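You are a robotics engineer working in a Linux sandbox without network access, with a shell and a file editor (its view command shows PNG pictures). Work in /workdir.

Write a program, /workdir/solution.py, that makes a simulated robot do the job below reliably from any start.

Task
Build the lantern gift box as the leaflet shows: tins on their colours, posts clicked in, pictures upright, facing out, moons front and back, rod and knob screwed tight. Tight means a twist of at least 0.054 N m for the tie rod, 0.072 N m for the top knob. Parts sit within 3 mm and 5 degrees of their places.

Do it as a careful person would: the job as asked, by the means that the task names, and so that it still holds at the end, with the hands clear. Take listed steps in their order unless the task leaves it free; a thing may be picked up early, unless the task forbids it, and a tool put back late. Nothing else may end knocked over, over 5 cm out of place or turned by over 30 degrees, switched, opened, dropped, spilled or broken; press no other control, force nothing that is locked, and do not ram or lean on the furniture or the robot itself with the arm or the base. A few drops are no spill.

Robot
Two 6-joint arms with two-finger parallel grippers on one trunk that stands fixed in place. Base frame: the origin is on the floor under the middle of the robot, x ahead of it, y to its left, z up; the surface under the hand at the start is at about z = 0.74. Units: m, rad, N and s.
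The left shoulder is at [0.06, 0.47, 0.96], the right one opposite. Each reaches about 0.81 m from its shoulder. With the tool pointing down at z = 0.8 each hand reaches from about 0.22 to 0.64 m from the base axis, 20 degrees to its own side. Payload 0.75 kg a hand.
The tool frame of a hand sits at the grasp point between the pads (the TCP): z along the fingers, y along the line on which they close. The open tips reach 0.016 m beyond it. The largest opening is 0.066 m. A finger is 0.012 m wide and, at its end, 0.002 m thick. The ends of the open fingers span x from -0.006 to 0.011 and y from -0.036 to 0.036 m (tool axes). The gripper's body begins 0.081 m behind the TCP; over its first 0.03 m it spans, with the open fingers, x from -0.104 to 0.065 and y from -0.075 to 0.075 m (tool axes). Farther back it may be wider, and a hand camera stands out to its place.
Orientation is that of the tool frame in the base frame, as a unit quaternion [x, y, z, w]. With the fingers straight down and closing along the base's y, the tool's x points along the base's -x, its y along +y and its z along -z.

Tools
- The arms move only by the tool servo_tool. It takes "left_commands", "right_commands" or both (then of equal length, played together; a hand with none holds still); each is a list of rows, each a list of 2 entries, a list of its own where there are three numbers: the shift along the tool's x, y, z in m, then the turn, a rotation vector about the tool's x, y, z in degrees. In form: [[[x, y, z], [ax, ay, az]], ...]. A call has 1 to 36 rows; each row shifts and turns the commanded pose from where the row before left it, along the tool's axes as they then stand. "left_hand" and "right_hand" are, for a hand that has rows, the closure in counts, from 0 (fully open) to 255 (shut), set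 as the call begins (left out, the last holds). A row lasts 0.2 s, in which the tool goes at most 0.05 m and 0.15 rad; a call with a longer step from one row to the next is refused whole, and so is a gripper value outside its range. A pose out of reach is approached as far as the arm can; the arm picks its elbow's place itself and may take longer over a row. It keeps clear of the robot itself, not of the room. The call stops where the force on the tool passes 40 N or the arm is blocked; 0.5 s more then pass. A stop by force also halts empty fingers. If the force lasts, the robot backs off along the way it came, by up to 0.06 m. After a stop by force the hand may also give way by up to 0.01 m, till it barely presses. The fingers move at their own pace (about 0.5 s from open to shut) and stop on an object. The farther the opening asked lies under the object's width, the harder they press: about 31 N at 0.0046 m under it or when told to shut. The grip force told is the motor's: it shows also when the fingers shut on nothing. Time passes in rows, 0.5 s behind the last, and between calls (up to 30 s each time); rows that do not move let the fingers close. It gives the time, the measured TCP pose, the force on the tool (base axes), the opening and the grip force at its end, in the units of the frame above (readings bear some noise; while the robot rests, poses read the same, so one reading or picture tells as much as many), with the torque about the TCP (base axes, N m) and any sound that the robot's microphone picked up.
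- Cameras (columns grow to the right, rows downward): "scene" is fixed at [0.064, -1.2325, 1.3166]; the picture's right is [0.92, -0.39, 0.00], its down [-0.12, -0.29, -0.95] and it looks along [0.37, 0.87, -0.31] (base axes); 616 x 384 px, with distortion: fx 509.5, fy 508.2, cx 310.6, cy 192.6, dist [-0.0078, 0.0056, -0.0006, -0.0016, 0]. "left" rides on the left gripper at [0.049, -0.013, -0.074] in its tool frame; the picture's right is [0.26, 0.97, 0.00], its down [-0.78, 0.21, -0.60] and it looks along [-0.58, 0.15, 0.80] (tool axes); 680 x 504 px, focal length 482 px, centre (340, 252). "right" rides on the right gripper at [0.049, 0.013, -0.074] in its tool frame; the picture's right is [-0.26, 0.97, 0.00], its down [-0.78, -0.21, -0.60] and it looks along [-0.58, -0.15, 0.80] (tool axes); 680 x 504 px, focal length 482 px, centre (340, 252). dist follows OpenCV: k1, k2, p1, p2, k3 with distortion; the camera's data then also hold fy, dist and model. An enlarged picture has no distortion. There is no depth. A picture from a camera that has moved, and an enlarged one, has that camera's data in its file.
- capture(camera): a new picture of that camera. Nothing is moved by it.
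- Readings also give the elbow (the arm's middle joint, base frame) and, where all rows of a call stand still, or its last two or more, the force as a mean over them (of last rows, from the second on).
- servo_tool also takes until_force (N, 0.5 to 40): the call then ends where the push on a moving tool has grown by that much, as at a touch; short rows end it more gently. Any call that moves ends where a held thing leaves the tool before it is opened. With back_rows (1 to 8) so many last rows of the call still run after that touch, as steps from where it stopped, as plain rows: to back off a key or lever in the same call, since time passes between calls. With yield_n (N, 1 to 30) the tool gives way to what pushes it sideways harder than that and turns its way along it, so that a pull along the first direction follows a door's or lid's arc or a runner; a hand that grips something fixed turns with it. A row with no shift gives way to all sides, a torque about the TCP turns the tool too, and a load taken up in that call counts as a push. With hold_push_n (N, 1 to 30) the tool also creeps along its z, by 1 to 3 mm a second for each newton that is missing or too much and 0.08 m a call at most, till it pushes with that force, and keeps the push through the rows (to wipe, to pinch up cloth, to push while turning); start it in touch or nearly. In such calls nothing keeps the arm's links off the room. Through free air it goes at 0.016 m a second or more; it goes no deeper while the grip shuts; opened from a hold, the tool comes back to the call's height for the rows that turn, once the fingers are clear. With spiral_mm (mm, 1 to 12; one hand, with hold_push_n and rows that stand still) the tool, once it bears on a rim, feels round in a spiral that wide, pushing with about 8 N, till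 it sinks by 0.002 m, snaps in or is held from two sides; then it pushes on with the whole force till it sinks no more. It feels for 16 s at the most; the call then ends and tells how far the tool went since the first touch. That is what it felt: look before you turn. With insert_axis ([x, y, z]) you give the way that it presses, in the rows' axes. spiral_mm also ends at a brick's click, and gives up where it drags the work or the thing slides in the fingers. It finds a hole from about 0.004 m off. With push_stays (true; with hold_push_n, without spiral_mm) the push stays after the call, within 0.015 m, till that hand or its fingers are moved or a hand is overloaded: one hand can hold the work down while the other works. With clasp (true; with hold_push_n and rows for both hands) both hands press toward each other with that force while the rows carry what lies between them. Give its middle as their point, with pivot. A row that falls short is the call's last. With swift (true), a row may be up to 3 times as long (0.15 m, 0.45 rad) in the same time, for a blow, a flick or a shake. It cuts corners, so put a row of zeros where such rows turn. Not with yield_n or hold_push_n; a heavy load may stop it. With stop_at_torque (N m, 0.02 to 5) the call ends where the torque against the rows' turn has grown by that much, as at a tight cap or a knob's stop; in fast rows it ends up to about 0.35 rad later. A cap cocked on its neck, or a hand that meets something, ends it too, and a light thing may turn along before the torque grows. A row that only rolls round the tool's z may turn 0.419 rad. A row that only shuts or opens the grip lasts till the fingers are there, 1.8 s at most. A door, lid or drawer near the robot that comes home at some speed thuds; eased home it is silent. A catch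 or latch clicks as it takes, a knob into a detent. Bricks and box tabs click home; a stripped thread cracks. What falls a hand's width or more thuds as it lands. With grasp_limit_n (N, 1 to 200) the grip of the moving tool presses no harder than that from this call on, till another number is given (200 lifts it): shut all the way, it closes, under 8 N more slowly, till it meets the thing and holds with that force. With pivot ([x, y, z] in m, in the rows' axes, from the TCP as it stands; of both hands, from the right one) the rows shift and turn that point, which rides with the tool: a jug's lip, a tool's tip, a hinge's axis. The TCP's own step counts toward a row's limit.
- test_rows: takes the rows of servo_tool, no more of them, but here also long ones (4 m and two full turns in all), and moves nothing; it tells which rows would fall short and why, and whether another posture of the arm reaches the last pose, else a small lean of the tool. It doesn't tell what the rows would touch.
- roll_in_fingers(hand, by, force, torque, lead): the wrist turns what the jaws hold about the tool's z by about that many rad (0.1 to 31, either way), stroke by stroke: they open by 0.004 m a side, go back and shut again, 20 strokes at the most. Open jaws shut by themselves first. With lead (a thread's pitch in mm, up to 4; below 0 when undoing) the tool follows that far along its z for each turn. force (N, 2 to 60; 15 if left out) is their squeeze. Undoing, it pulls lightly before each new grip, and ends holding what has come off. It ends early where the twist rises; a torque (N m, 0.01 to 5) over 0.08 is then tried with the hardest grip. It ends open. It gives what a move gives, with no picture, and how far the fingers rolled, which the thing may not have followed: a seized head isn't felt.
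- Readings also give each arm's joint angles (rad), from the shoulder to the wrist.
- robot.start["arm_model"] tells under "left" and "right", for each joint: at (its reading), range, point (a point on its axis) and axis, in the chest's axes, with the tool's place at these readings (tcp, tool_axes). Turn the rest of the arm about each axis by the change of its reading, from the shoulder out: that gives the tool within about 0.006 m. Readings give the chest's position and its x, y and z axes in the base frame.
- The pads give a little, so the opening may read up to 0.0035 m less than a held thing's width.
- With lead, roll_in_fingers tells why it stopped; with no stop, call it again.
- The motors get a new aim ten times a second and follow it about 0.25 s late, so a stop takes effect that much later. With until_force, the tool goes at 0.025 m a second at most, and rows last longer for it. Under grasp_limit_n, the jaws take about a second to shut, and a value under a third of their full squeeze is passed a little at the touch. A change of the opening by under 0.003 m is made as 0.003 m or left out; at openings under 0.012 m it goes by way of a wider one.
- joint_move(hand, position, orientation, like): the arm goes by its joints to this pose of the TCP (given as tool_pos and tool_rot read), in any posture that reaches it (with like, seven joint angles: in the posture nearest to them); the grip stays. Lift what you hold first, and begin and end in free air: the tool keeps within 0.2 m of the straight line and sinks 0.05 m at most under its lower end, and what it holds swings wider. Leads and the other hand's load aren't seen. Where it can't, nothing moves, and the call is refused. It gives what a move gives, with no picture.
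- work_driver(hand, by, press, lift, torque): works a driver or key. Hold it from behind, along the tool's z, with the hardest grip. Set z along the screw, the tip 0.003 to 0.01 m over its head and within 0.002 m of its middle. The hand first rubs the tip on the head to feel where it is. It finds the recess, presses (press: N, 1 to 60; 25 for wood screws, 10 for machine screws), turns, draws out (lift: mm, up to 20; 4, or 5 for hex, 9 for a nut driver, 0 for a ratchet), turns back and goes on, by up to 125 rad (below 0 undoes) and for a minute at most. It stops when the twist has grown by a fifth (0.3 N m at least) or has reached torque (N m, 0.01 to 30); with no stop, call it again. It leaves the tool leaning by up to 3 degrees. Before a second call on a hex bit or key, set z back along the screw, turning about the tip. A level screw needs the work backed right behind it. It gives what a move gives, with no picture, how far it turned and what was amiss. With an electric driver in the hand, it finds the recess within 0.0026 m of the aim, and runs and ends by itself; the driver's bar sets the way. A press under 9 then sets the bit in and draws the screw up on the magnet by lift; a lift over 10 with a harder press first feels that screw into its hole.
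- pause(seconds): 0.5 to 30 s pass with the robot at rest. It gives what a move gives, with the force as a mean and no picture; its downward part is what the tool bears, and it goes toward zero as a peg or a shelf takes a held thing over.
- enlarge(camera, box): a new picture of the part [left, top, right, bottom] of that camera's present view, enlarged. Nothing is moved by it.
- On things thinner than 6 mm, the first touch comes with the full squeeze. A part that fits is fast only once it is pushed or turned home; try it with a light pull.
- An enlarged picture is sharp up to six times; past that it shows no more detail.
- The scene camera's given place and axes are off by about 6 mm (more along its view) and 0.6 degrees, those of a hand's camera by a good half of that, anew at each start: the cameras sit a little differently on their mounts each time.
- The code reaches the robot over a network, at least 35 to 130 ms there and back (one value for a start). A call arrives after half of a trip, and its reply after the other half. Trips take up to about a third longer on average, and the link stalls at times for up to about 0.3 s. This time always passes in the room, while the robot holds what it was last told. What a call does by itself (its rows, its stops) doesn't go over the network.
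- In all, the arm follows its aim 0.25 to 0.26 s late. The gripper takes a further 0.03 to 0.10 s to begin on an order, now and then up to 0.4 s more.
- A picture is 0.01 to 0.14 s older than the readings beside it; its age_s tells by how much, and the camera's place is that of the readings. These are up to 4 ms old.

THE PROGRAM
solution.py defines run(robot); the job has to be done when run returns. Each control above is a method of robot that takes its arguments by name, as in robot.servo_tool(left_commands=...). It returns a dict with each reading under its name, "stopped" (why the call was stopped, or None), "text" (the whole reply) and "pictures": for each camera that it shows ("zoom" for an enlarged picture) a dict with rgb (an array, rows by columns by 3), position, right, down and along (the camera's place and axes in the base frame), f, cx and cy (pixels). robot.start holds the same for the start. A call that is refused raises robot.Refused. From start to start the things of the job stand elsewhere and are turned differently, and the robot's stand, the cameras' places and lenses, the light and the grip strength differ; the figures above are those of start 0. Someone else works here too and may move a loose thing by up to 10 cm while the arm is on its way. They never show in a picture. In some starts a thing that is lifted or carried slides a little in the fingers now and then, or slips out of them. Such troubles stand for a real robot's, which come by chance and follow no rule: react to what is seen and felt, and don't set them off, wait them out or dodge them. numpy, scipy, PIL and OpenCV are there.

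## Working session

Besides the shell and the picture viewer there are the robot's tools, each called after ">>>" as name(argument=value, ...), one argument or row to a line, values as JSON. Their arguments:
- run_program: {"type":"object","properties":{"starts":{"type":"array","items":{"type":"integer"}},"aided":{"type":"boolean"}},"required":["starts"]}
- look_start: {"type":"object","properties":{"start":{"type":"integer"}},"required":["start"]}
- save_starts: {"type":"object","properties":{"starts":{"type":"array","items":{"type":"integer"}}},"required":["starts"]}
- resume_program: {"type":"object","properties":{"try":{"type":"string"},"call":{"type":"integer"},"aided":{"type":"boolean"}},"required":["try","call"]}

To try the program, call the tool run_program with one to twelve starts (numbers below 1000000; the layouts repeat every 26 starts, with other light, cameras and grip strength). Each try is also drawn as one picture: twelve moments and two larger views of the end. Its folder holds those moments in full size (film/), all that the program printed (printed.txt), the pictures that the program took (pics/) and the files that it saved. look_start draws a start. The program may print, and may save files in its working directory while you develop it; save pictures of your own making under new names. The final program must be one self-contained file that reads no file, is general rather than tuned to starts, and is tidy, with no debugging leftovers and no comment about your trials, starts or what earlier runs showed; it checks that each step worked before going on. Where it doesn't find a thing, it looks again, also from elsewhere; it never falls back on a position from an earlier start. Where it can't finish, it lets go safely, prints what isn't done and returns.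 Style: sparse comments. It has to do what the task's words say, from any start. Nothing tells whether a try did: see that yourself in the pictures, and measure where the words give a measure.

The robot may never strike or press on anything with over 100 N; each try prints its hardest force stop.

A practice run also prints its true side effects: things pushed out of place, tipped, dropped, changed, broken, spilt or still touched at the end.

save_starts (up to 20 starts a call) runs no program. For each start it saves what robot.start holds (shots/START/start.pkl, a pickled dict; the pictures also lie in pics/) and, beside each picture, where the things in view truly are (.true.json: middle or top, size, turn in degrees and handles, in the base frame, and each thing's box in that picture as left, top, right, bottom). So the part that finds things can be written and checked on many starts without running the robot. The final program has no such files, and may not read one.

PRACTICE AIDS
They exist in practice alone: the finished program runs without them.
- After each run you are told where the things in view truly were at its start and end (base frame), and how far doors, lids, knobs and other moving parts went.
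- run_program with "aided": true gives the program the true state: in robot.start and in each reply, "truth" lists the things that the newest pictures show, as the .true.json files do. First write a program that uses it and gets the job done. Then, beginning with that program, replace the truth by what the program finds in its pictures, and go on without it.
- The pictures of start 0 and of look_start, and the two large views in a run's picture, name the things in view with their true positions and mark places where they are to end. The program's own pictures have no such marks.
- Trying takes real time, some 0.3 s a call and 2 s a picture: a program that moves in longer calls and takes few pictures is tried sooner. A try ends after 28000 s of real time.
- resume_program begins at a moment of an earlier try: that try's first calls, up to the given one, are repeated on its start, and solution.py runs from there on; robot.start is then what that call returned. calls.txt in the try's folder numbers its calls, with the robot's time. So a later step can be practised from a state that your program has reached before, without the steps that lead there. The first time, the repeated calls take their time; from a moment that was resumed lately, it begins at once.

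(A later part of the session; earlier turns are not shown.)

```bash
cd /workdir; cat src/e_cell.py src/c_parts.py
```

```text
# ---------------------------------------------------------------- moving about and looking

class Cell:
    """Both arms and the things around them."""

    def __init__(self, robot):
        self.left, self.right = self.arms = Arm(robot, "left"), Arm(robot, "right")
        self.left.mate, self.right.mate = self.right, self.left
        self.calibration = Calibration(self.arms)
        self.room = Body("room", room_shape())
        self.things = []
        self.dice = np.random.default_rng(0)

    @property
    def scene(self):
        return [self.room] + self.things + self.left.bodies + self.right.bodies

    def gap(self, arm, q, ignore=(), opening=None, limit=0.03, load=True, ghosts=()):
        """How near the arm, at these joint angles, and its load come to anything else."""
        T, points, axes = arm.chain.walk(q)
        hand = arm.hand.shape if opening is None else hand_shape(round(opening / MM))
        clouds = [apply(T, hand.skin), apply(T @ arm.camera.T, arm.camera.shape.skin)]
        if load and arm.load is not None:
            clouds.append(apply(T @ arm.load.T, arm.load.shape.skin))
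        clouds += [apply(pose, link.shape.skin[::3]) for pose, link in zip(arm.link_poses(points, axes), arm.links)]
        others = [b for b in [*self.things, self.room, *arm.mate.bodies, *ghosts] if b is not arm.load and b not in ignore]
        poses = [b.pose for b in others]
        middles = np.array([apply(pose, b.shape.ball[0]) for b, pose in zip(others, poses)])
        radii = np.array([b.shape.ball[1] for b in others])
        for P in clouds:
            lo, hi = P.min(0), P.max(0)
            limit = min(limit, lo[2] - TABLE)
            apart = np.linalg.norm(np.maximum(0, np.maximum(lo - middles, middles - hi)), axis=1) - radii
            for i in np.flatnonzero(apart < limit + 0.02):
                more = 0.015 if others[i] in arm.mate.bodies or others[i] in ghosts else 0.0
                limit = others[i].shape.gap(apply(inv(poses[i]), P), limit + more) - more
        return limit

    def route(self, arm, goal, margin=0.022):
        """A joint path to the goal that keeps clear of everything."""
        start = arm.q
        ends = [(arm.chain.pose(q)[:3, 3], self.gap(arm, q)) for q in (start, goal)]
        if min(self.gap(arm, goal, self.things), 0.01) < min(self.gap(arm, goal, self.things + arm.mate.bodies), 0.01):
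            return None

        def leg(a, b):
            n = int(np.abs((b - a) * [0.6, 0.6, 0.5, 0.3, 0.3, 0.14]).sum() / 0.03) + 1
            return [a + (b - a) * (k + 1) / n for k in range(n)]

        @functools.lru_cache(None)
        def free(a, b):
            path = leg(np.array(a), np.array(b))
            for q in path[1::2] + path[::2]:
                p = arm.chain.pose(q)[:3, 3]
                need = min([margin] + [gap - 0.3 * abs(gap) - 0.001 + 0.15 * norm(p - end) for end, gap in ends])
                if self.gap(arm, q, limit=margin + 1e-6) < need:
                    return False
            return True

        def raised(q, height, aside=(0, 0, 0)):
            T = shifted(arm.chain.pose(q), EZ * height + aside)
            inward = unit((arm.chain.shoulder - T[:3, 3]) * [1, 1, 0])
            for back in np.arange(0, 0.2, 0.01):
                found = arm.chain.solve(shifted(T, inward * back), q[5])
                if found is not None:
                    return found
            return q

        def ways():
            yield []
            heights = (0, 0.05, 0.1, 0.16, 0.23)
            for a, b in sorted(itertools.product(heights, heights), key=sum)[1:]:
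                yield [raised(q, h) for q, h in ((start, a), (goal, b)) if h]
            for _ in range(120):
                a, b, c = self.dice.choice(heights, 3)
                middle = raised(start + self.dice.uniform() * (goal - start), c, self.dice.normal(0, 0.09, 3) * [1, 1, 0])
                yield [raised(start, a), middle, raised(goal, b)]

        for vias in ways():
            stops = [start] + vias + [goal]
            if all(free(tuple(a), tuple(b)) for a, b in zip(stops, stops[1:])):
                return list(zip(stops, stops[1:]))
        return None

    def rest(self, arm):
        side = 1 if arm is self.left else -1
        self.travel(arm, arm.solve(frame((0.3, 0.4 * side, 1.08), aim(-0.2 * side)), np.zeros(6)), 0, False)

    def travel(self, arm, goal, still=3, make_way=True):
        if goal is arm.q:
            return
        legs, path = self.route(arm, goal), []
        if legs is None and make_way:
            self.rest(arm.mate)
            legs = self.route(arm, goal)
        if legs is None:
            raise Trouble(f"no free way for the {arm.side} arm")
        for a, b in legs:
            poses = [arm.chain.pose(a + (b - a) * s) for s in np.linspace(0, 1, 7)]
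            n = int(6 * max(np.linalg.norm(untwist(inv(A) @ B).reshape(2, 3) / [[0.04], [0.125]], axis=1).max()
                            for A, B in zip(poses, poses[1:]))) + 1
            path += [a + (b - a) * (k + 1) / n for k in range(n)] + [b]
        if arm.follow(path, still=still):
            raise Trouble(f"the {arm.side} arm met something on its way")

    def viewpoint(self, arm, points, azimuths, distances=(0.27,), tilts=(10, 0, 25, 40), hidden=(), ghosts=(), stay=False):
        """Joint angles from which the arm's camera sees most of the points, for the first azimuths that serve."""
        points = np.reshape(points, (-1, 3))
        hand = Body("hand", arm.hand.shape)
        lens = View({"rgb": np.zeros((504, 680, 3), np.uint8), "f": 482.0, "cx": 340.0, "cy": 252.0}, Body("lens", None, arm.camera.T, hand))
        blockers = [b for b in [hand, self.room, *self.things, *arm.mate.bodies] if b not in hidden and b is not arm.load]
        options = [(0.0, arm.q)] if stay and norm(arm.camera.place - points.mean(0)) < max(distances) else []
        for (i, azimuth), (j, distance), (k, tilt) in itertools.product(*map(enumerate, (azimuths, distances, tilts))):
            R = aim(azimuth * DEG, tilt * DEG)
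            q = arm.chain.solve(frame(points.mean(0) - R @ apply(arm.camera.T, EZ * distance), R), 0.0, 0.97)
            if q is not None:
                options.append((0.05 + 0.15 * i / len(azimuths) + 0.04 * j + 0.01 * k, q))
        best = (-np.inf, None)
        for cost, q in sorted(options, key=lambda o: o[0]):
            if 1 - cost > best[0]:
                hand.T = arm.chain.pose(q)
                score = (lens.clear(points, blockers, margin=0.002) & lens.inside(lens.project(points), 35)).mean() - cost
                if score > best[0] and self.gap(arm, q, ghosts=ghosts) >= 0.022:
                    best = (score, q)
        if best[1] is None:
            raise Trouble(f"the {arm.side} hand finds no place to look from")
        note("   viewpoint", round(best[0], 2), best[1] is arm.q, (arm.chain.pose(best[1]) @ arm.camera.T)[:3, 2:].T)  #dbg
        return best[1]

    def candidates(self, views, body, scene, stances, region, step, count=3):
        """The poses within a region where the pictures' colours suit the body, and what stands in it, best."""
        parts = [part for part in self.things if part.rides_on(body) and part is not body] + [body]
        marks = [(colour, apply(inv(body.pose) @ part.pose, P), weight) for part in parts for colour, P, weight in part.shape.marks]
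        (x0, x1), (y0, y1) = region
        places = np.array(list(itertools.product(np.arange(x0, x1, step), np.arange(y0, y1, step), [0.0])))
        others = [other for other in scene if other not in parts]
        score = sum(view.scan(marks, others, stances, places, TABLE + 0.03) for view in views) / len(views)
        for _ in range(count):
            k, i = np.unravel_index(score.argmax(), score.shape)
            note("   candidate", body.name, round(score[k, i], 2), places[i] + stances[k][:3, 3], round(yaw_of(stances[k]) / DEG))  #dbg
            if score[k, i] < 0.15:
                return
            yield shifted(stances[k], places[i])
            score[:, np.linalg.norm(places - places[i], axis=1) < 3 * step] = -1

    def align(self, view, body, targets, scene, reach):
        """Turns a body about the camera so that the targets' edges lie roughly on the picture's."""
        rolls = np.arange(-6, 7, 1.5) * DEG if reach > 45 else (0.0,)
        shift, roll = view.slide(targets, scene, reach, rolls)
        turn = rot(np.array([-shift[1], shift[0], 0]) / view.f) @ rot(EZ * roll)
        camera = view.camera.pose
        body.T = rigid(body.T @ inv(body.pose) @ camera @ frame(R=turn) @ inv(camera) @ body.pose)

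    def sight(self, arm, view, body, targets, reach=15, least=0.5, hidden=()):
        """Measures a landmark from the camera and hands that to the calibration."""
        before, scene = body.T.copy(), [other for other in self.scene if other not in hidden]
        self.align(view, body, targets, scene, reach)
        loose = Loose(body, 20, 5, inv(body.pose) @ arm.camera.pose)
        fit = Fit([view], targets, [loose], scene, (12, 8, 5, 3, 2))
        hits, share = fit.support()
        good = hits > 60 and share > least
        note("   sight", arm.side, body.name, hits, round(share, 2), untwist(inv(before) @ body.T) / spread(1, 1))  #dbg
        snap(view, targets, scene, "sight")  #dbg
        if good:
            self.calibration.add(arm, body, fit.covariance(body))
        body.T = before
        return good

    def measure_mount(self, arm, views):
        """Finds the camera's place on the hand from where the open fingers show."""
        before, arm.camera.T = arm.camera.T, arm.mount
        shift = np.median([view.slide([arm.hand], [], 45)[0] for view in views], 0)
        loose = Loose(arm.camera, (3.5, 3.5, 5), 0.35)
        arm.camera.T = arm.mount @ frame(np.r_[-shift / views[0].f * 0.1, 0])
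        fit = Fit(views, [arm.hand], [loose], [], (20, 12, 6, 3, 2))
        note("   mount", arm.side, loose.offset / spread(1, 1), fit.support())  #dbg
        if fit.support()[1] > 0.7:
            self.calibration.mounts[arm] = arm.camera.T.copy(), fit.covariance(arm.camera) + np.diag(spread(0.3, 0.1) ** 2)
        else:
            arm.camera.T = before

    def look(self, arm, points, azimuths, distances, tilts=(10, 0, 25, 40), hidden=(), keep=False):
        self.travel(arm, self.viewpoint(arm, points, azimuths, distances, tilts, hidden), still=4)
        return arm.capture(keep)

    def choose(self, arm, part, options, opening, lift, release=None, good=0.007):
        """Of the options (cost, tool pose on the part, place for the part), the cheapest that the arm reaches with room to spare."""
        known = {}

        def check(T, height, opening, ignore=()):
            key = T.tobytes()
            if key not in known:
                poses = [arm.chain.solve(shifted(T, EZ * h), 0.0, 0.98) for h in (0, height)]
                known[key] = None
                if all(q is not None for q in poses):
                    strain = 8 * abs(poses[0][3]) + 5 * abs(poses[0][5]) + 500 * max(0, arm.chain.stretch(shifted(T, EZ * height)) - 0.95)
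                    known[key] = strain, functools.cache(lambda: min(self.gap(arm, q, [*ignore, *arm.mate.bodies], opening, good, load=False)
                                                                     for q in (poses[0], (3 * poses[0] + poses[1]) / 4)))
            return known[key]

        ranked = []
        for cost, G, place in options:
            pick = check(part.pose @ G, lift[0], opening)
            put = pick and (place is None and (0.0, lambda: good) or check(place @ G, lift[1], release or opening, (part,)))
            if put:
                ranked.append((cost + pick[0] + put[0], pick[1], put[1], G, place))
        best = (np.inf, None)
        for cost, pick, put, G, place in sorted(ranked, key=lambda o: o[0]):
            if cost >= best[0]:
                break
            if cost + 10000 * (good - pick()) < best[0]:
                room = min(pick(), put())
                if room > 0.001 and cost + 10000 * (good - room) < best[0]:
                    best = (cost + 10000 * (good - room), (G, place))
                    chosen = (round(cost), round(room / MM, 1), len(ranked))  #dbg
        if best[1] is None:
            raise Trouble(f"no way to take the {part.name}")
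        note("   choose", part.name, chosen, "pick z", (part.pose @ best[1][0])[:3, 2], "at", best[1][0][:3, 3] / MM)  #dbg
        return best[1]

    @property
    def built(self):
        return [body for body in self.things if body.rides_on(self.base)]

    def watch(self, arm, part):
        """Fits a held part and the box to both hands' pictures."""
        views = [arm.mate.capture(), arm.capture()]
        self.base.T = level(*self.base.place[:2], self.base.place[2], yaw_of(self.base.T))
        loose = [Loose(part, (4, 0.5, 4), (0.5, 4, 0.5), inv(part.T)), Loose(self.base, (3, 3, 1), (0.2, 0.2, 2)), Loose(arm.mate.hand, 1, 0.2)]
        box = [body for body in self.built if body.name != "tin"]
        a = loose[0].hunt(views[:1], [part], self.scene, (12, 0, 12), (0, 8, 0))
        b = loose[1].hunt(views[:1], box, self.scene, (12, 12, 0), (0, 0, 7))
        fit = Fit(views, [part] + [body for body in box if body.name != "panel"], loose, self.scene, (8, 5, 3, 2))
        note("   watch", part.name, [fit.support(b, v) for b in (part, self.base) for v in views], fit.support(None, views[0]), a, b, *[x.offset / spread(1, 1) for x in loose[:2]], "doubt", fit.doubt(part.place, part, self.base) / MM)  #dbg
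        for view in views: snap(view, [part] + box, self.scene, "watch")  #dbg
        arm.mate.update()
        return fit
# ---------------------------------------------------------------- the kit and the grippers (mm)

TABLE = 0.74
FEET = 0.002  # under the base (m)
CORNERS = ((1, 1), (-1, 1), (-1, -1), (1, -1))
DECK, WELL, WELL_DEPTH, SOCKET, STUD = 30.0, 29.0, 14.0, 66.0, 9.5
TIN_HEIGHT, POST_HEIGHT, TENON, ROD_HEIGHT, PANEL_HEIGHT = 84.0, 144.0, 14.0, 214.0, 128.0
KNOB_HEIGHT, KNOB_SEAT, RACK_TOP, TRAY_TOP = 35.5, 204.0, 27.0, 9.0
KNOB_MIDDLE = EZ * 0.02  # of its head (m)
# half width of eaves and skirt, height of eaves, half width, foot and top of the collar
LARGE_ROOF, SMALL_ROOF = (93.9, 80, 8.2, 21.8, 29.9, 52.0), (53.8, 27, 5.3, 15.8, 21.0, 35.1)
TIN_SLOTS = [(-75, y, 17) for y in (-102, -34, 34, 102)]
POST_SLOTS = [(0, y, 13) for y in (-104, -52, 0, 52)]
ROD_SLOT = (0, 104, 5)
PANEL_SLOTS = [(x, y, 11) for x in (80, 140) for y in (-68, 68)]


def square(half, z, x=0.0, y=0.0):
    return [(x + a * half, y + b * half, z) for a, b in CORNERS]


def quarters():
    return [rot(EZ * k * np.pi / 2) for k in range(4)]


def ring(half, z, n=4):
    return [R @ (half, t, z) for R in quarters() for t in np.linspace(-half, half, n, endpoint=False)]


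def column(z0, z1, n):
    return [(0, 0, z) for z in np.linspace(z0, z1, n)]


def base_shape():
    S = Shape().box((-85, -85, 0), (85, 85, DECK))
    S.mark("red", ring(78, DECK) + ring(55, DECK, 2)).mark("red", ring(100, DECK / 2), -1)
    S.mark("red", square(WELL, DECK - WELL_DEPTH), -3).mark("vivid", square(WELL, DECK - WELL_DEPTH), 6)
    S.outline(square(85, DECK), EZ, RED)
    for R in quarters():
        S.line(R @ (85, -85, 0), R @ (85, 85, 0), EZ, R @ EX, contrast=RED)
        S.line(R @ (85, 85, 0), R @ (85, 85, DECK), R @ (-1, -1, 0), R @ EX, R @ EY, RED)
    for a, b in CORNERS:
        S.outline(square(6.25, DECK, a * SOCKET, b * SOCKET), EZ, RED, hole=True)
        S.circle(np.array([a * WELL, b * WELL, DECK]), 20.73, RED, hole=True)
    return S.lathe([(3, DECK), (3, DECK + 8), (2, DECK + 9)], GOLD)


def rack_shape():
    S = Shape().box((-110, -140, 0), (170, 140, RACK_TOP), ANY)
    for x, y, _ in TIN_SLOTS:
        S.circle(np.array([x, y, RACK_TOP]), 21.5, ANY, hole=True)
    return S


def tin_shape():
    S = Shape().lathe([(20, 0.4), (20, TIN_HEIGHT - 0.4)], ANY).mark("vivid", square(9, TIN_HEIGHT) + column(40, 60, 2))
    S.circle(EZ * (TIN_HEIGHT - 0.4), 19.7, ANY, rim=True)
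    S.circle(EZ * 0.4, 19.7, ANY, normal=-EZ, rim=True)
    return S


def post_shape():
    S = Shape().box((-8.87, -8.87, TENON), (8.87, 8.87, POST_HEIGHT - 0.15), DARK)
    S.box((-5.87, -5.87, 0.15), (5.87, 5.87, TENON), GOLD).mark("dark", column(50, 130, 6))
    for R in quarters():
        S.line(R @ (5, -3, POST_HEIGHT), R @ (5, 3, POST_HEIGHT), R @ -EX, EZ, contrast=GOLD)
        for s in (-1, 1):
            S.line(R @ (3, 3 * s, POST_HEIGHT), R @ (5, 3 * s, POST_HEIGHT), R @ EY * -s, EZ, contrast=GOLD)
            S.line(R @ (8.9, 2.3 * s, TENON + 2), R @ (8.9, 2.3 * s, POST_HEIGHT - 2), R @ EY * -s, R @ (1, -1.2 * s, 0), contrast=GOLD)
    return S


def rod_shape():
    S = Shape().lathe([(5.9, 0), (5.9, 197.5), (3, 201.5)], ANY).lathe([(2.9, 201.5), (2.9, 212.5)], GOLD)
    S.circle(EZ * 0, 5.7, ANY, normal=-EZ, rim=True)
    S.circle(EZ * (ROD_HEIGHT - 0.5), 2, GOLD, rim=True)
    return S.mark("gold", column(50, 190, 8))


def panel_shape():
    return Shape().box((-1.5, -60.4, 0), (1.5, 60.4, PANEL_HEIGHT), ANY)


def roof_shape(half, skirt, eave, collar, foot, top):
    S = Shape().solid(square(half, eave) + square(half, eave + 3.8) + square(collar, 0.7 * foot + 0.3 * eave))
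    S.box((-collar, -collar, eave), (collar, collar, top)).box((-skirt, -skirt, 0), (skirt, skirt, eave))
    for R in quarters():
        out = R @ EX
        S.line(R @ (half, -half, eave + 3.8), R @ (half, half, eave + 3.8), -out, EZ + 0.12 * out, contrast=RED)
        S.line(R @ (half, -half, eave), R @ (half, half, eave), EZ, out, contrast=WARM)
        S.line(R @ (collar, -collar, foot), R @ (collar, collar, foot), EZ, out, contrast=GOLD)
        S.line(R @ (collar, -collar, top), R @ (collar, collar, top), -EZ, out, contrast=GOLD)
        S.line(R @ (collar, collar, foot), R @ (collar, collar, top), R @ (-1, -1, 0), out, R @ EY, GOLD)
    S.outline(square(6.85, top), EZ, RED, hole=True)
    return S.mark("red", ring(half - 7, eave + 4) + ring(collar + 14, foot - 8, 2)).mark("red", ring(half + 9, eave), -1)


def knob_shape():
    S = Shape().lathe([(10.8, 0.2), (10.8, 13.6)], GOLD).lathe([(14.4, 13.6), (14.4, 26.2), (1.5, KNOB_HEIGHT)], GOLD)
    S.circle(EZ * 0.2, 10.8, GOLD, normal=-EZ, rim=True)
    S.circle(EZ * 13.6, 14.4, GOLD, normal=-EZ, rim=True)
    S.circle(EZ * 26.2, 14.4, GOLD, rim=True)
    return S.mark("gold", column(3, 30, 4) + square(6, 20)).mark("gold", ring(24, 17, 2) + column(-20, 54, 2), -0.6)


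@functools.lru_cache(None)
def hand_shape(opening):
    """Fingers and gripper body in the tool frame."""
    S = Shape()
    for s in (-1, 1):
        def at(*p):
            return (np.reshape(p, (-1, 3)) + [0, opening / 2, 0]) * [1, s, 1]
        A, B, C, E, F = at(8.2, -0.4, 14.1, -1.5, -0.4, 14.1, -20.85, 5, -38.5, 8.05, 2.35, 14.1, 18.6, 24.9, -38.5)
        S.solid(np.vstack([A, B, C, E, F, at(-1.5, 2.3, 14.1, 18.6, 5, -38.5, -20.8, 25, -38.5,
                                             -30, 8, -65, -30, 28, -65, 19, 8, -81, 19, 28, -81, -26, 8, -81, -26, 28, -81)]))
        S.solid(np.vstack([at(x, y, z) for y in (6, 28) for x, z in ((17, -38), (26, -44), (30, -53), (27, -63), (17, -67))]))
        for a, b, share in ((A, B, 1), (B, C, 0.6), (E, F, 0.5)):
            S.line(a, a + share * (b - a), (A + B + C + F) / 4 - a, 0.5 * EX - EZ, contrast=DARK)
    S.box((-24, -76, -103), (24, 76, -81)).box((-30, -32, -215), (40, 32, -103))
    return S.box((-105, -26, -145), (-30, 26, -86)).box((24, -22, -106), (62, 22, -88))


def camera_shape():
    return Shape().box((-9, -9, -19), (9, 9, -1))


def link_shape():
    return Shape().box((-35, -35, -25), (35, 35, 330))


def room_shape():
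    """The robot's stand, the leaflet with the wall behind it, and the end of the table that others use."""
    S = Shape().box((-300, -800, 600), (178, 800, 836)).box((750, -800, 600), (1000, 800, 1300))
    return S.box((280, 520, 600), (750, 900, 900))
```

```bash
cd /workdir; cat src/f_find.py dev/dbg.py dev/aided.py dev/e11.py build.py
```

```text
# ---------------------------------------------------------------- finding the kit

RACK_REGION = ((0.42, 0.66), (0.05, 0.38))
BASE_REGION = ((0.38, 0.70), (-0.22, 0.10))
TRAY_REGION = ((0.26, 0.72), (-0.60, -0.08))
COLOURS = ("orange", "green", "purple", "white")


def middle_of(region, height=0.03):
    return np.r_[np.mean(region, 1), TABLE + height]


class Kit(Cell):
    """Knows the parts, and finds them on the table."""

    def __init__(self, robot):
        super().__init__(robot)

        def stock(name, shape, slots):
            return [Body(name, shape, frame(np.array(slot) * MM), self.rack) for slot in slots]
        self.base, self.rack = Body("base", base_shape()), Body("rack", rack_shape())
        self.tins, self.posts = stock("tin", tin_shape(), TIN_SLOTS), stock("post", post_shape(), POST_SLOTS)
        self.panels, (self.rod,) = stock("panel", panel_shape(), PANEL_SLOTS), stock("rod", rod_shape(), [ROD_SLOT])
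        self.roofs = [Body("large roof", roof_shape(*LARGE_ROOF)), Body("small roof", roof_shape(*SMALL_ROOF))]
        self.knob = Body("knob", knob_shape())

    def discover(self, arm, body, targets, stances, region, azimuths, hidden=()):
        """The first sight of a landmark, which needs no calibrated arm."""
        for azimuth in azimuths:
            view = self.look(arm, middle_of(region, 0.05), (azimuth, azimuth + 15, azimuth - 15), (0.42, 0.37), (0, 10, 20), hidden)
            if not self.calibration.knows(arm):
                self.measure_mount(arm, [view])
            for body.T in self.candidates([view], body, [b for b in self.scene if b not in hidden], stances, region, 0.006):
                if self.sight(arm, view, body, targets, 46, 0.55, hidden):
                    self.calibration.solve()
                    return view
        raise Trouble(f"the {body.name} is nowhere to be seen")

    def calibrate(self, arm, body, targets, focus, looks, least):
        """Sights a landmark from several sides; returns the views in which it was found."""
        views = []
        for azimuths, distance, tilts in looks:
            view = self.look(arm, apply(body.T, focus), azimuths, (distance, distance + 0.05), tilts)
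            if self.sight(arm, view, body, targets, 60):
                self.calibration.solve()
                views.append(view)
        if len(views) < least:
            raise Trouble(f"the {body.name} isn't clearly seen")
        return views

    def survey_rack(self):
        arm, rack = self.left, self.rack
        unknown = Body("unknown", Shape().box((380, 0, 740), (750, 520, 970)))
        targets = [rack, self.rod] + self.tins + self.posts + self.panels[:2]
        rack.T = level(*middle_of(RACK_REGION, 0))
        self.things += [unknown] + targets + self.panels[2:]
        self.rest(self.right)
        stances = [level(0, 0, TABLE, yaw * DEG) for yaw in range(-21, 22, 3)]
        views = [self.discover(arm, rack, targets, stances, RACK_REGION, (-25, -50, 0, -70), [unknown])]
        self.things.remove(unknown)
        looks = [((-85, -70), 0.33, (10,)), ((-40,), 0.3, (30, 20)), ((15, 0), 0.36, (25, 10)), ((-25,), 0.33, (0,))]
        views += self.calibrate(arm, rack, targets, (-0.02, 0, 0.08), looks, 3)
        self.measure_mount(arm, views)
        self.calibration.solve()
        tops = [apply(tin.pose, np.array(square(8, TIN_HEIGHT)) * MM) for tin in self.tins]
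        self.tins = [self.tins[i] for i in self.sort_colours(arm, tops, (-25, -50, 0))]
        face = np.array([(-1.6, y, z) for y in (-45, -35, 35, 45) for z in (70, 90, 105, 115)]) * MM
        blue = self.tally(arm, ["blue"], [apply(panel.pose, face) for panel in self.panels], (0, -20, 20))[0]
        self.moons = [self.panels[i] for i in np.argsort(blue)[2:]]
        if np.diff(np.sort(blue))[1] < 0.25:
            raise Trouble("the panels can't be told apart")

    def survey_base(self):
        arm, base = self.right, self.base
        base.T = level(*middle_of(BASE_REGION, FEET))
        self.things.append(base)
        self.rest(self.left)
        views = [self.find_base()]
        looks = [((100, 85), 0.3, (10, 20)), ((-5, 10), 0.3, (20, 10)), ((50,), 0.24, (35, 25)), ((45,), 0.28, (0, 10))]
        views += self.calibrate(arm, base, [base], EZ * DECK * MM, looks, 3)
        self.measure_mount(arm, views)
        self.calibration.solve()
        self.orient_base()
        self.rest(arm)
        self.calibrate(self.left, base, [base], EZ * DECK * MM, [((-70, -55), 0.32, (15, 25)), ((-95, -85), 0.34, (25, 35, 15))], 1)
        self.rest(self.left)

    def find_base(self):
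        self.calibration.forget(self.base)
        stances = [level(0, 0, TABLE + FEET, yaw * DEG) for yaw in range(0, 90, 5)]
        return self.discover(self.right, self.base, [self.base], stances, BASE_REGION, (45, 70, 20, 90))

    def orient_base(self):
        """Finds each colour's well. The front, with the label, is the side of the orange and the green one."""
        wells = np.array(square(WELL, DECK - WELL_DEPTH)) * MM
        floors = [apply(self.base.pose, well + np.array(square(3, WELL_DEPTH + 0.5)) * MM) for well in wells]
        self.wells = wells[self.sort_colours(self.right, floors, (45, 70, 20))]
        self.front = unit((self.wells[0] + self.wells[1]) * [1, 1, 0])
        if norm(self.front) < 0.5:
            raise Trouble("the wells aren't coloured as in the leaflet")

    def tally(self, arm, colours, patches, azimuths):
        """The share of each colour in each patch of points, from as many views as it takes to see them all."""
        shares, counts = np.zeros((len(colours), len(patches))), np.zeros(len(patches))
        for n, azimuth in enumerate((None,) + azimuths):
            view = self.look(arm, np.vstack(patches), (azimuth,), (0.3, 0.35, 0.26)) if n else arm.capture()
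            for i, P in enumerate(patches):
                P = P[view.clear(P, self.scene, margin=0.0)]
                if len(P):
                    counts[i] += len(P)
                    shares[:, i] += [view.shows(colour, P).sum() for colour in colours]
            if counts.min() >= 3:
                note("   tally", colours, (shares / counts).round(2).tolist(), counts)  #dbg
                return shares / counts
        raise Trouble("some colours can't be seen")

    def sort_colours(self, arm, patches, azimuths):
        """Which of four patches has each of the tins' colours."""
        shares = self.tally(arm, COLOURS[:3], patches, azimuths)
        order = max(itertools.permutations(range(4)), key=lambda order: shares[range(3), order[:3]].sum())
        if shares[range(3), order[:3]].min() < 0.3:
            raise Trouble("the colours can't be told apart")
        return list(order)

    def confirm(self, arm, part):
        """Whether the part is where it is thought to be, or within a few millimetres; if so, it is measured anew."""
        view, before = arm.capture(), part.T
        Loose(part, 1, 1).hunt([view], [part], self.scene, (6, 6, 0), 0, 4)
        fit = Fit([view], [part], [Loose(part, (2, 2, 0.7), (0.5, 0.5, 1.5))], self.scene, (10, 6, 3, 2))
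        (hits, share), change = fit.support(), untwist(inv(before) @ part.T)
        note("   confirm", part.name, fit.support(), change / spread(1, 1))  #dbg
        snap(view, [part], self.scene, "take")  #dbg
        found = hits > 25 and share > 0.5
        if not found or part.parent is self.rack:
            part.T = before
        return found

    def tray_views(self):
        """Ever more views of the table on the right, to begin with two."""
        views = []
        for azimuth, point in ((20, (0.54, -0.28)), (-10, (0.5, -0.36)), (50, (0.46, -0.22)), (-30, (0.42, -0.46)), (10, (0.56, -0.46)), (60, (0.34, -0.3))):
            views.append(self.look(self.right, (*point, TABLE), (azimuth, azimuth + 15, azimuth - 15), (0.42, 0.36), keep=True))
            if len(views) > 1:
                yield views

    def find_roofs(self, roofs):
        self.things = [body for body in self.things if body not in roofs]
        stances = [level(0, 0, TABLE + TRAY_TOP * MM, yaw * DEG) for yaw in range(0, 90, 5)]
        for views in self.tray_views():
            for roof in [roof for roof in roofs if roof not in self.things]:
                scene, roof.parent = [roof, self.room] + self.things, None
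                for roof.T in self.candidates(views, roof, scene, stances, TRAY_REGION, 0.006):
                    Loose(roof, 1, 1).hunt(views, [roof], scene, (15, 15, 0), (0, 0, 9))
                    fit = Fit(views, [roof], [Loose(roof, (4, 4, 6), (1, 1, 3))], scene, (12, 8, 5, 3, 2))
                    note("   roof", roof.name, fit.support(), roof.place, yaw_of(roof.T) / DEG, rotvec(roof.T)[:2] / DEG)  #dbg
                    for view in views: snap(view, [roof], scene, "roof")  #dbg
                    if fit.support()[0] > 100 and fit.support()[1] > 0.55:
                        self.things.append(roof)
                        break
            if all(roof in self.things for roof in roofs):
                return
        raise Trouble("a roof is nowhere to be seen")

    def find_knob(self):
        knob, stances = self.knob, self.knob_stances(60)
        self.things = [body for body in self.things if body is not knob]
        knob.parent = None
        for views in self.tray_views():
            for T in self.candidates(views, knob, [self.room] + self.things, stances, TRAY_REGION, 0.005, 2):
                if self.study_knob(apply(T, KNOB_MIDDLE)):
                    return
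        raise Trouble("the knob is nowhere to be seen")

    @staticmethod
    def knob_stances(step):
        lying = [rot(EZ * yaw * DEG) @ rot(EY * np.pi / 2) for yaw in range(0, 360, step)]
        return [frame(EZ * (TABLE + 0.02) - R @ KNOB_MIDDLE, R) for R in [np.eye(3)] + lying]

    def study_knob(self, point):
        """Finds out from close by whether the knob stands or lies there, and how."""
        arm, knob = self.right, self.knob
        heading = yaw_of(frame(R=swing(EX, (point - arm.chain.shoulder) * [1, 1, 0]))) / DEG
        views = [self.look(arm, point, heading + side * np.array([35, 20, 50]), (0.2, 0.24), (10, 20, 0), keep=True) for side in (-1, 1)]
        fits, scene = [], [knob, self.room] + self.things
        region = [(x - 0.015, x + 0.015) for x in point[:2]]
        for T in self.candidates(views, knob, scene, self.knob_stances(60), region, 0.002, 1):
            for stance in self.knob_stances(30):
                knob.T = shifted(stance, apply(T, KNOB_MIDDLE) * [1, 1, 0])
                fit = Fit(views, [knob], [Loose(knob, 6, (15, 15, 0.01), frame(KNOB_MIDDLE))], scene, (16, 12, 8, 5, 3, 2))
                fits.append((*fit.support(), knob.T))
        hits, share, knob.T = max(fits, key=lambda fit: fit[0] * fit[1], default=(0, 0, knob.T))
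        note("   knob", hits, share, apply(knob.T, KNOB_MIDDLE), knob.T[:3, 2], sorted(f[0] for f in fits)[::-1])  #dbg
        for view in views: snap(view, [knob], scene, "knob")  #dbg
        if hits > 40 and share > 0.5:
            self.things = [body for body in self.things if body is not knob] + [knob]
            return True
        return False
import pickle, time, sys
np.set_printoptions(precision=2, suppress=True, linewidth=200)
LOG=open('log.txt','w'); CALLS=[0]; TRACE=[]
def note(*a):
    print(f'[{CALLS[0]}]',*a,file=LOG); LOG.flush()
def trace(arm,tool,args,reply):
    CALLS[0]+=1
    TRACE.append((arm.side,tool,args,{k:v for k,v in reply.items() if k not in('pictures','truth')},arm.command.copy(),arm.reading.copy()))
    extra=[l for l in reply['text'].split('\n') if not l.startswith(('left_','right_','chest','time','left joints','right joints','truth','stops so far','stopped in'))]
    if reply['stopped'] or (extra and tool not in('capture','enlarge')): note('   ',arm.side,tool,'STOP' if reply['stopped'] else '',reply['stopped'] or '',' | '.join(extra)[:400])
SNAPS=[0]
def snap(view,bodies,scene,tag=''):
    im=view.rgb.copy()
    for b in bodies:
        if b.shape is None: continue
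        P,n,c=view.edges(b,scene)
        if not len(P): continue
        uv=view.project(apply(b.pose,P)); sc=max(1,view.f/480)**.5; o,ok=view.search(uv,n,c,2*sc); ok&=np.abs(o)<.9*sc
        for u,k in zip(uv,ok): cv2.circle(im,(int(u[0]*16),int(u[1]*16)),11,(0,255,255) if k else (255,0,255),-1,cv2.LINE_AA,4)
    SNAPS[0]+=1
    cv2.imwrite(f's{CALLS[0]:04d}_{SNAPS[0]}_{tag}.jpg',im[...,::-1],[1,92])
def truths(robot,name): return [t for t in robot.start['truth'] if t['name']==name]
def rod_truth(robot):
    if 'truth' not in robot.start: return ''
    r=robot.capture(camera='scene'); CALLS[0]+=1
    t={t['name']:t for t in r['truth']}
    b=t['lantern base']
    return [b['yaw']]+[(t[n]['centre'],round(wrap(t[n]['yaw']-b['yaw'],360))) for n in t if 'rod' in n or 'knob' in n]

def guarded(f):
    def run(robot):
        import traceback
        try: f(robot)
        except Exception: note('CRASH',traceback.format_exc()); print(traceback.format_exc().splitlines()[-1])
        note('END real',round(time.time()-T0))
        pickle.dump(TRACE,open('trace.pkl','wb'))
    return run
def guess(job,robot):
    g=lambda n:truths(robot,n)
    b=g('lantern base')[0]; job.base=Body('base',base_shape(),level(*b['centre'][:2],.742,b['yaw']*DEG))
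    posts=np.array(sorted([t['centre'] for t in g('corner post')],key=lambda c:c[1])); rod=np.array(g('tie rod')[0]['centre'])
    d=rod-posts[0]; yaw=np.arctan2(-d[0],d[1]); c=(posts.sum(0)+rod)/5
    rack=job.rack=Body('rack',rack_shape(),level(c[0],c[1],.74,yaw))
    job.tins=[Body('tin',tin_shape(),frame(np.array(p)*MM),rack) for p in TIN_SLOTS]
    job.posts=[Body('post',post_shape(),frame(np.array(p)*MM),rack) for p in POST_SLOTS]
    job.rod=Body('rod',rod_shape(),frame(np.array(ROD_SLOT)*MM),rack)
    job.panels=[Body('panel',panel_shape(),frame(np.array(p)*MM,rot(EY*DEG*(2.7 if p[0]>100 else 0))),rack) for p in PANEL_SLOTS]
    job.roofs=[]
    for n,h,t in (('large roof',LARGE_ROOF,0),('small roof',SMALL_ROOF,0)):
        b=g(n)[0]; job.roofs.append(Body(n,roof_shape(*h),level(*b['centre'][:2],.749,b['yaw']*DEG)))
    job.things=[job.base,rack,job.rod]+job.tins+job.posts+job.panels+job.roofs
def survey(job):
    L,R=job.arms
    job.rest(R)
    stock=job.tins+job.posts+[job.rod,job.rack]+job.panels[:2]
    for arm,body,tg,focus,views in ((L,job.rack,stock,apply(job.rack.T,(-.02,0,.08)),[((-30,),.36,(0,)),((-85,-70),.33,(10,)),((15,0),.36,(25,10)),((-40,),.3,(30,20))]),
            (R,job.base,[job.base],job.base.place+[0,0,.03],[((40,),.33,(0,10)),((100,85),.3,(10,20)),((-5,10),.3,(20,10)),((50,),.24,(35,25))])):
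        V=[]
        for az,d,t in views:
            job.travel(arm,job.viewpoint(arm,focus,az,(d,d+.05),t),still=4); v=arm.capture(); V.append((v,arm.reply))
        job.measure_mount(arm,[v for v,_ in V])
        for v,r in V:
            arm.read(r)
            if job.sight(arm,v,body,tg,60): job.calibration.solve()
        note(arm.side,arm.offsets/DEG,job.calibration.misses)
        if arm is L: job.rest(L)
def save(job,name):
    class P(pickle.Pickler):
        def persistent_id(s,o): return 'robot' if o is job.left.robot else None
        def reducer_override(s,o):
            if isinstance(o,type) and o.__module__=='<run_path>': return eval,('__import__("builtins").CLASSES["%s"]'%o.__name__,)
            return NotImplemented
    keep=[getattr(a,'reply',None) for a in job.arms]
    for a in job.arms: a.reply=None
    P(open(name+'.pkl','wb')).dump((CALLS[0],job))
    for a,k in zip(job.arms,keep): a.reply=k
    note('SAVED',name,'real',round(time.time()-T0))
def restore(robot,path):
    import builtins; builtins.CLASSES=globals()
    class U(pickle.Unpickler):
        def persistent_load(s,p): return robot
    CALLS[0],job=U(open(path,'rb')).load()
    for a in job.arms: a.__dict__.setdefault('aimed',None)
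    job.room.shape=room_shape()
    job.__dict__.setdefault('knob',Body('knob',knob_shape()))
    for r,h in zip(job.roofs,(LARGE_ROOF,SMALL_ROOF)): r.shape=roof_shape(*h)
    for b in job.things:
        f={'post':post_shape,'rod':rod_shape,'base':base_shape,'knob':knob_shape}.get(b.name)
        if f: b.shape=f()
    return job
T0=time.time()
def bench(job):
    L,R=job.arms
    job.slide_base(); c=job.base.place+[0,0,.03]
    job.calibrate(R,job.base,[job.base],c,[((70,),.28,(15,)),((130,120),.28,(10,))]); job.rest(R)
    job.calibrate(L,job.base,[job.base],c,[((-70,),.28,(15,)),((-130,-120),.28,(10,))])
    note(L.offsets/DEG,R.offsets/DEG,job.calibration.misses); note(job.base.place*1000,yaw_of(job.base.T)/DEG,job.rack.place*1000)
@guarded
def run(robot):
    job=restore(robot,'/workdir/runs/038_start0/panel2.pkl')
    job.find_roofs(job.roofs)
    job.place_roof(job.roofs[0],LARGE_ROOF,130); save(job,'large')
    job.place_roof(job.roofs[1],SMALL_ROOF,174); save(job,'small')
    job.place_knob()
import sys,glob,re
final='final' in sys.argv
parts=[open(f).read().rstrip('\n')+'\n' for f in sorted(glob.glob('src/*.py'))]
s='\n\n'.join(parts)
if final:
    s=''.join(l for l in s.splitlines(True) if not l.rstrip().endswith('#dbg'))
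else:
    s+='\n\n'+open('dev/dbg.py').read()
    for f in sys.argv[1:]: s+='\n\n'+open(f).read()
open('solution.py','w').write(s)
compile(s,'solution.py','exec')
```

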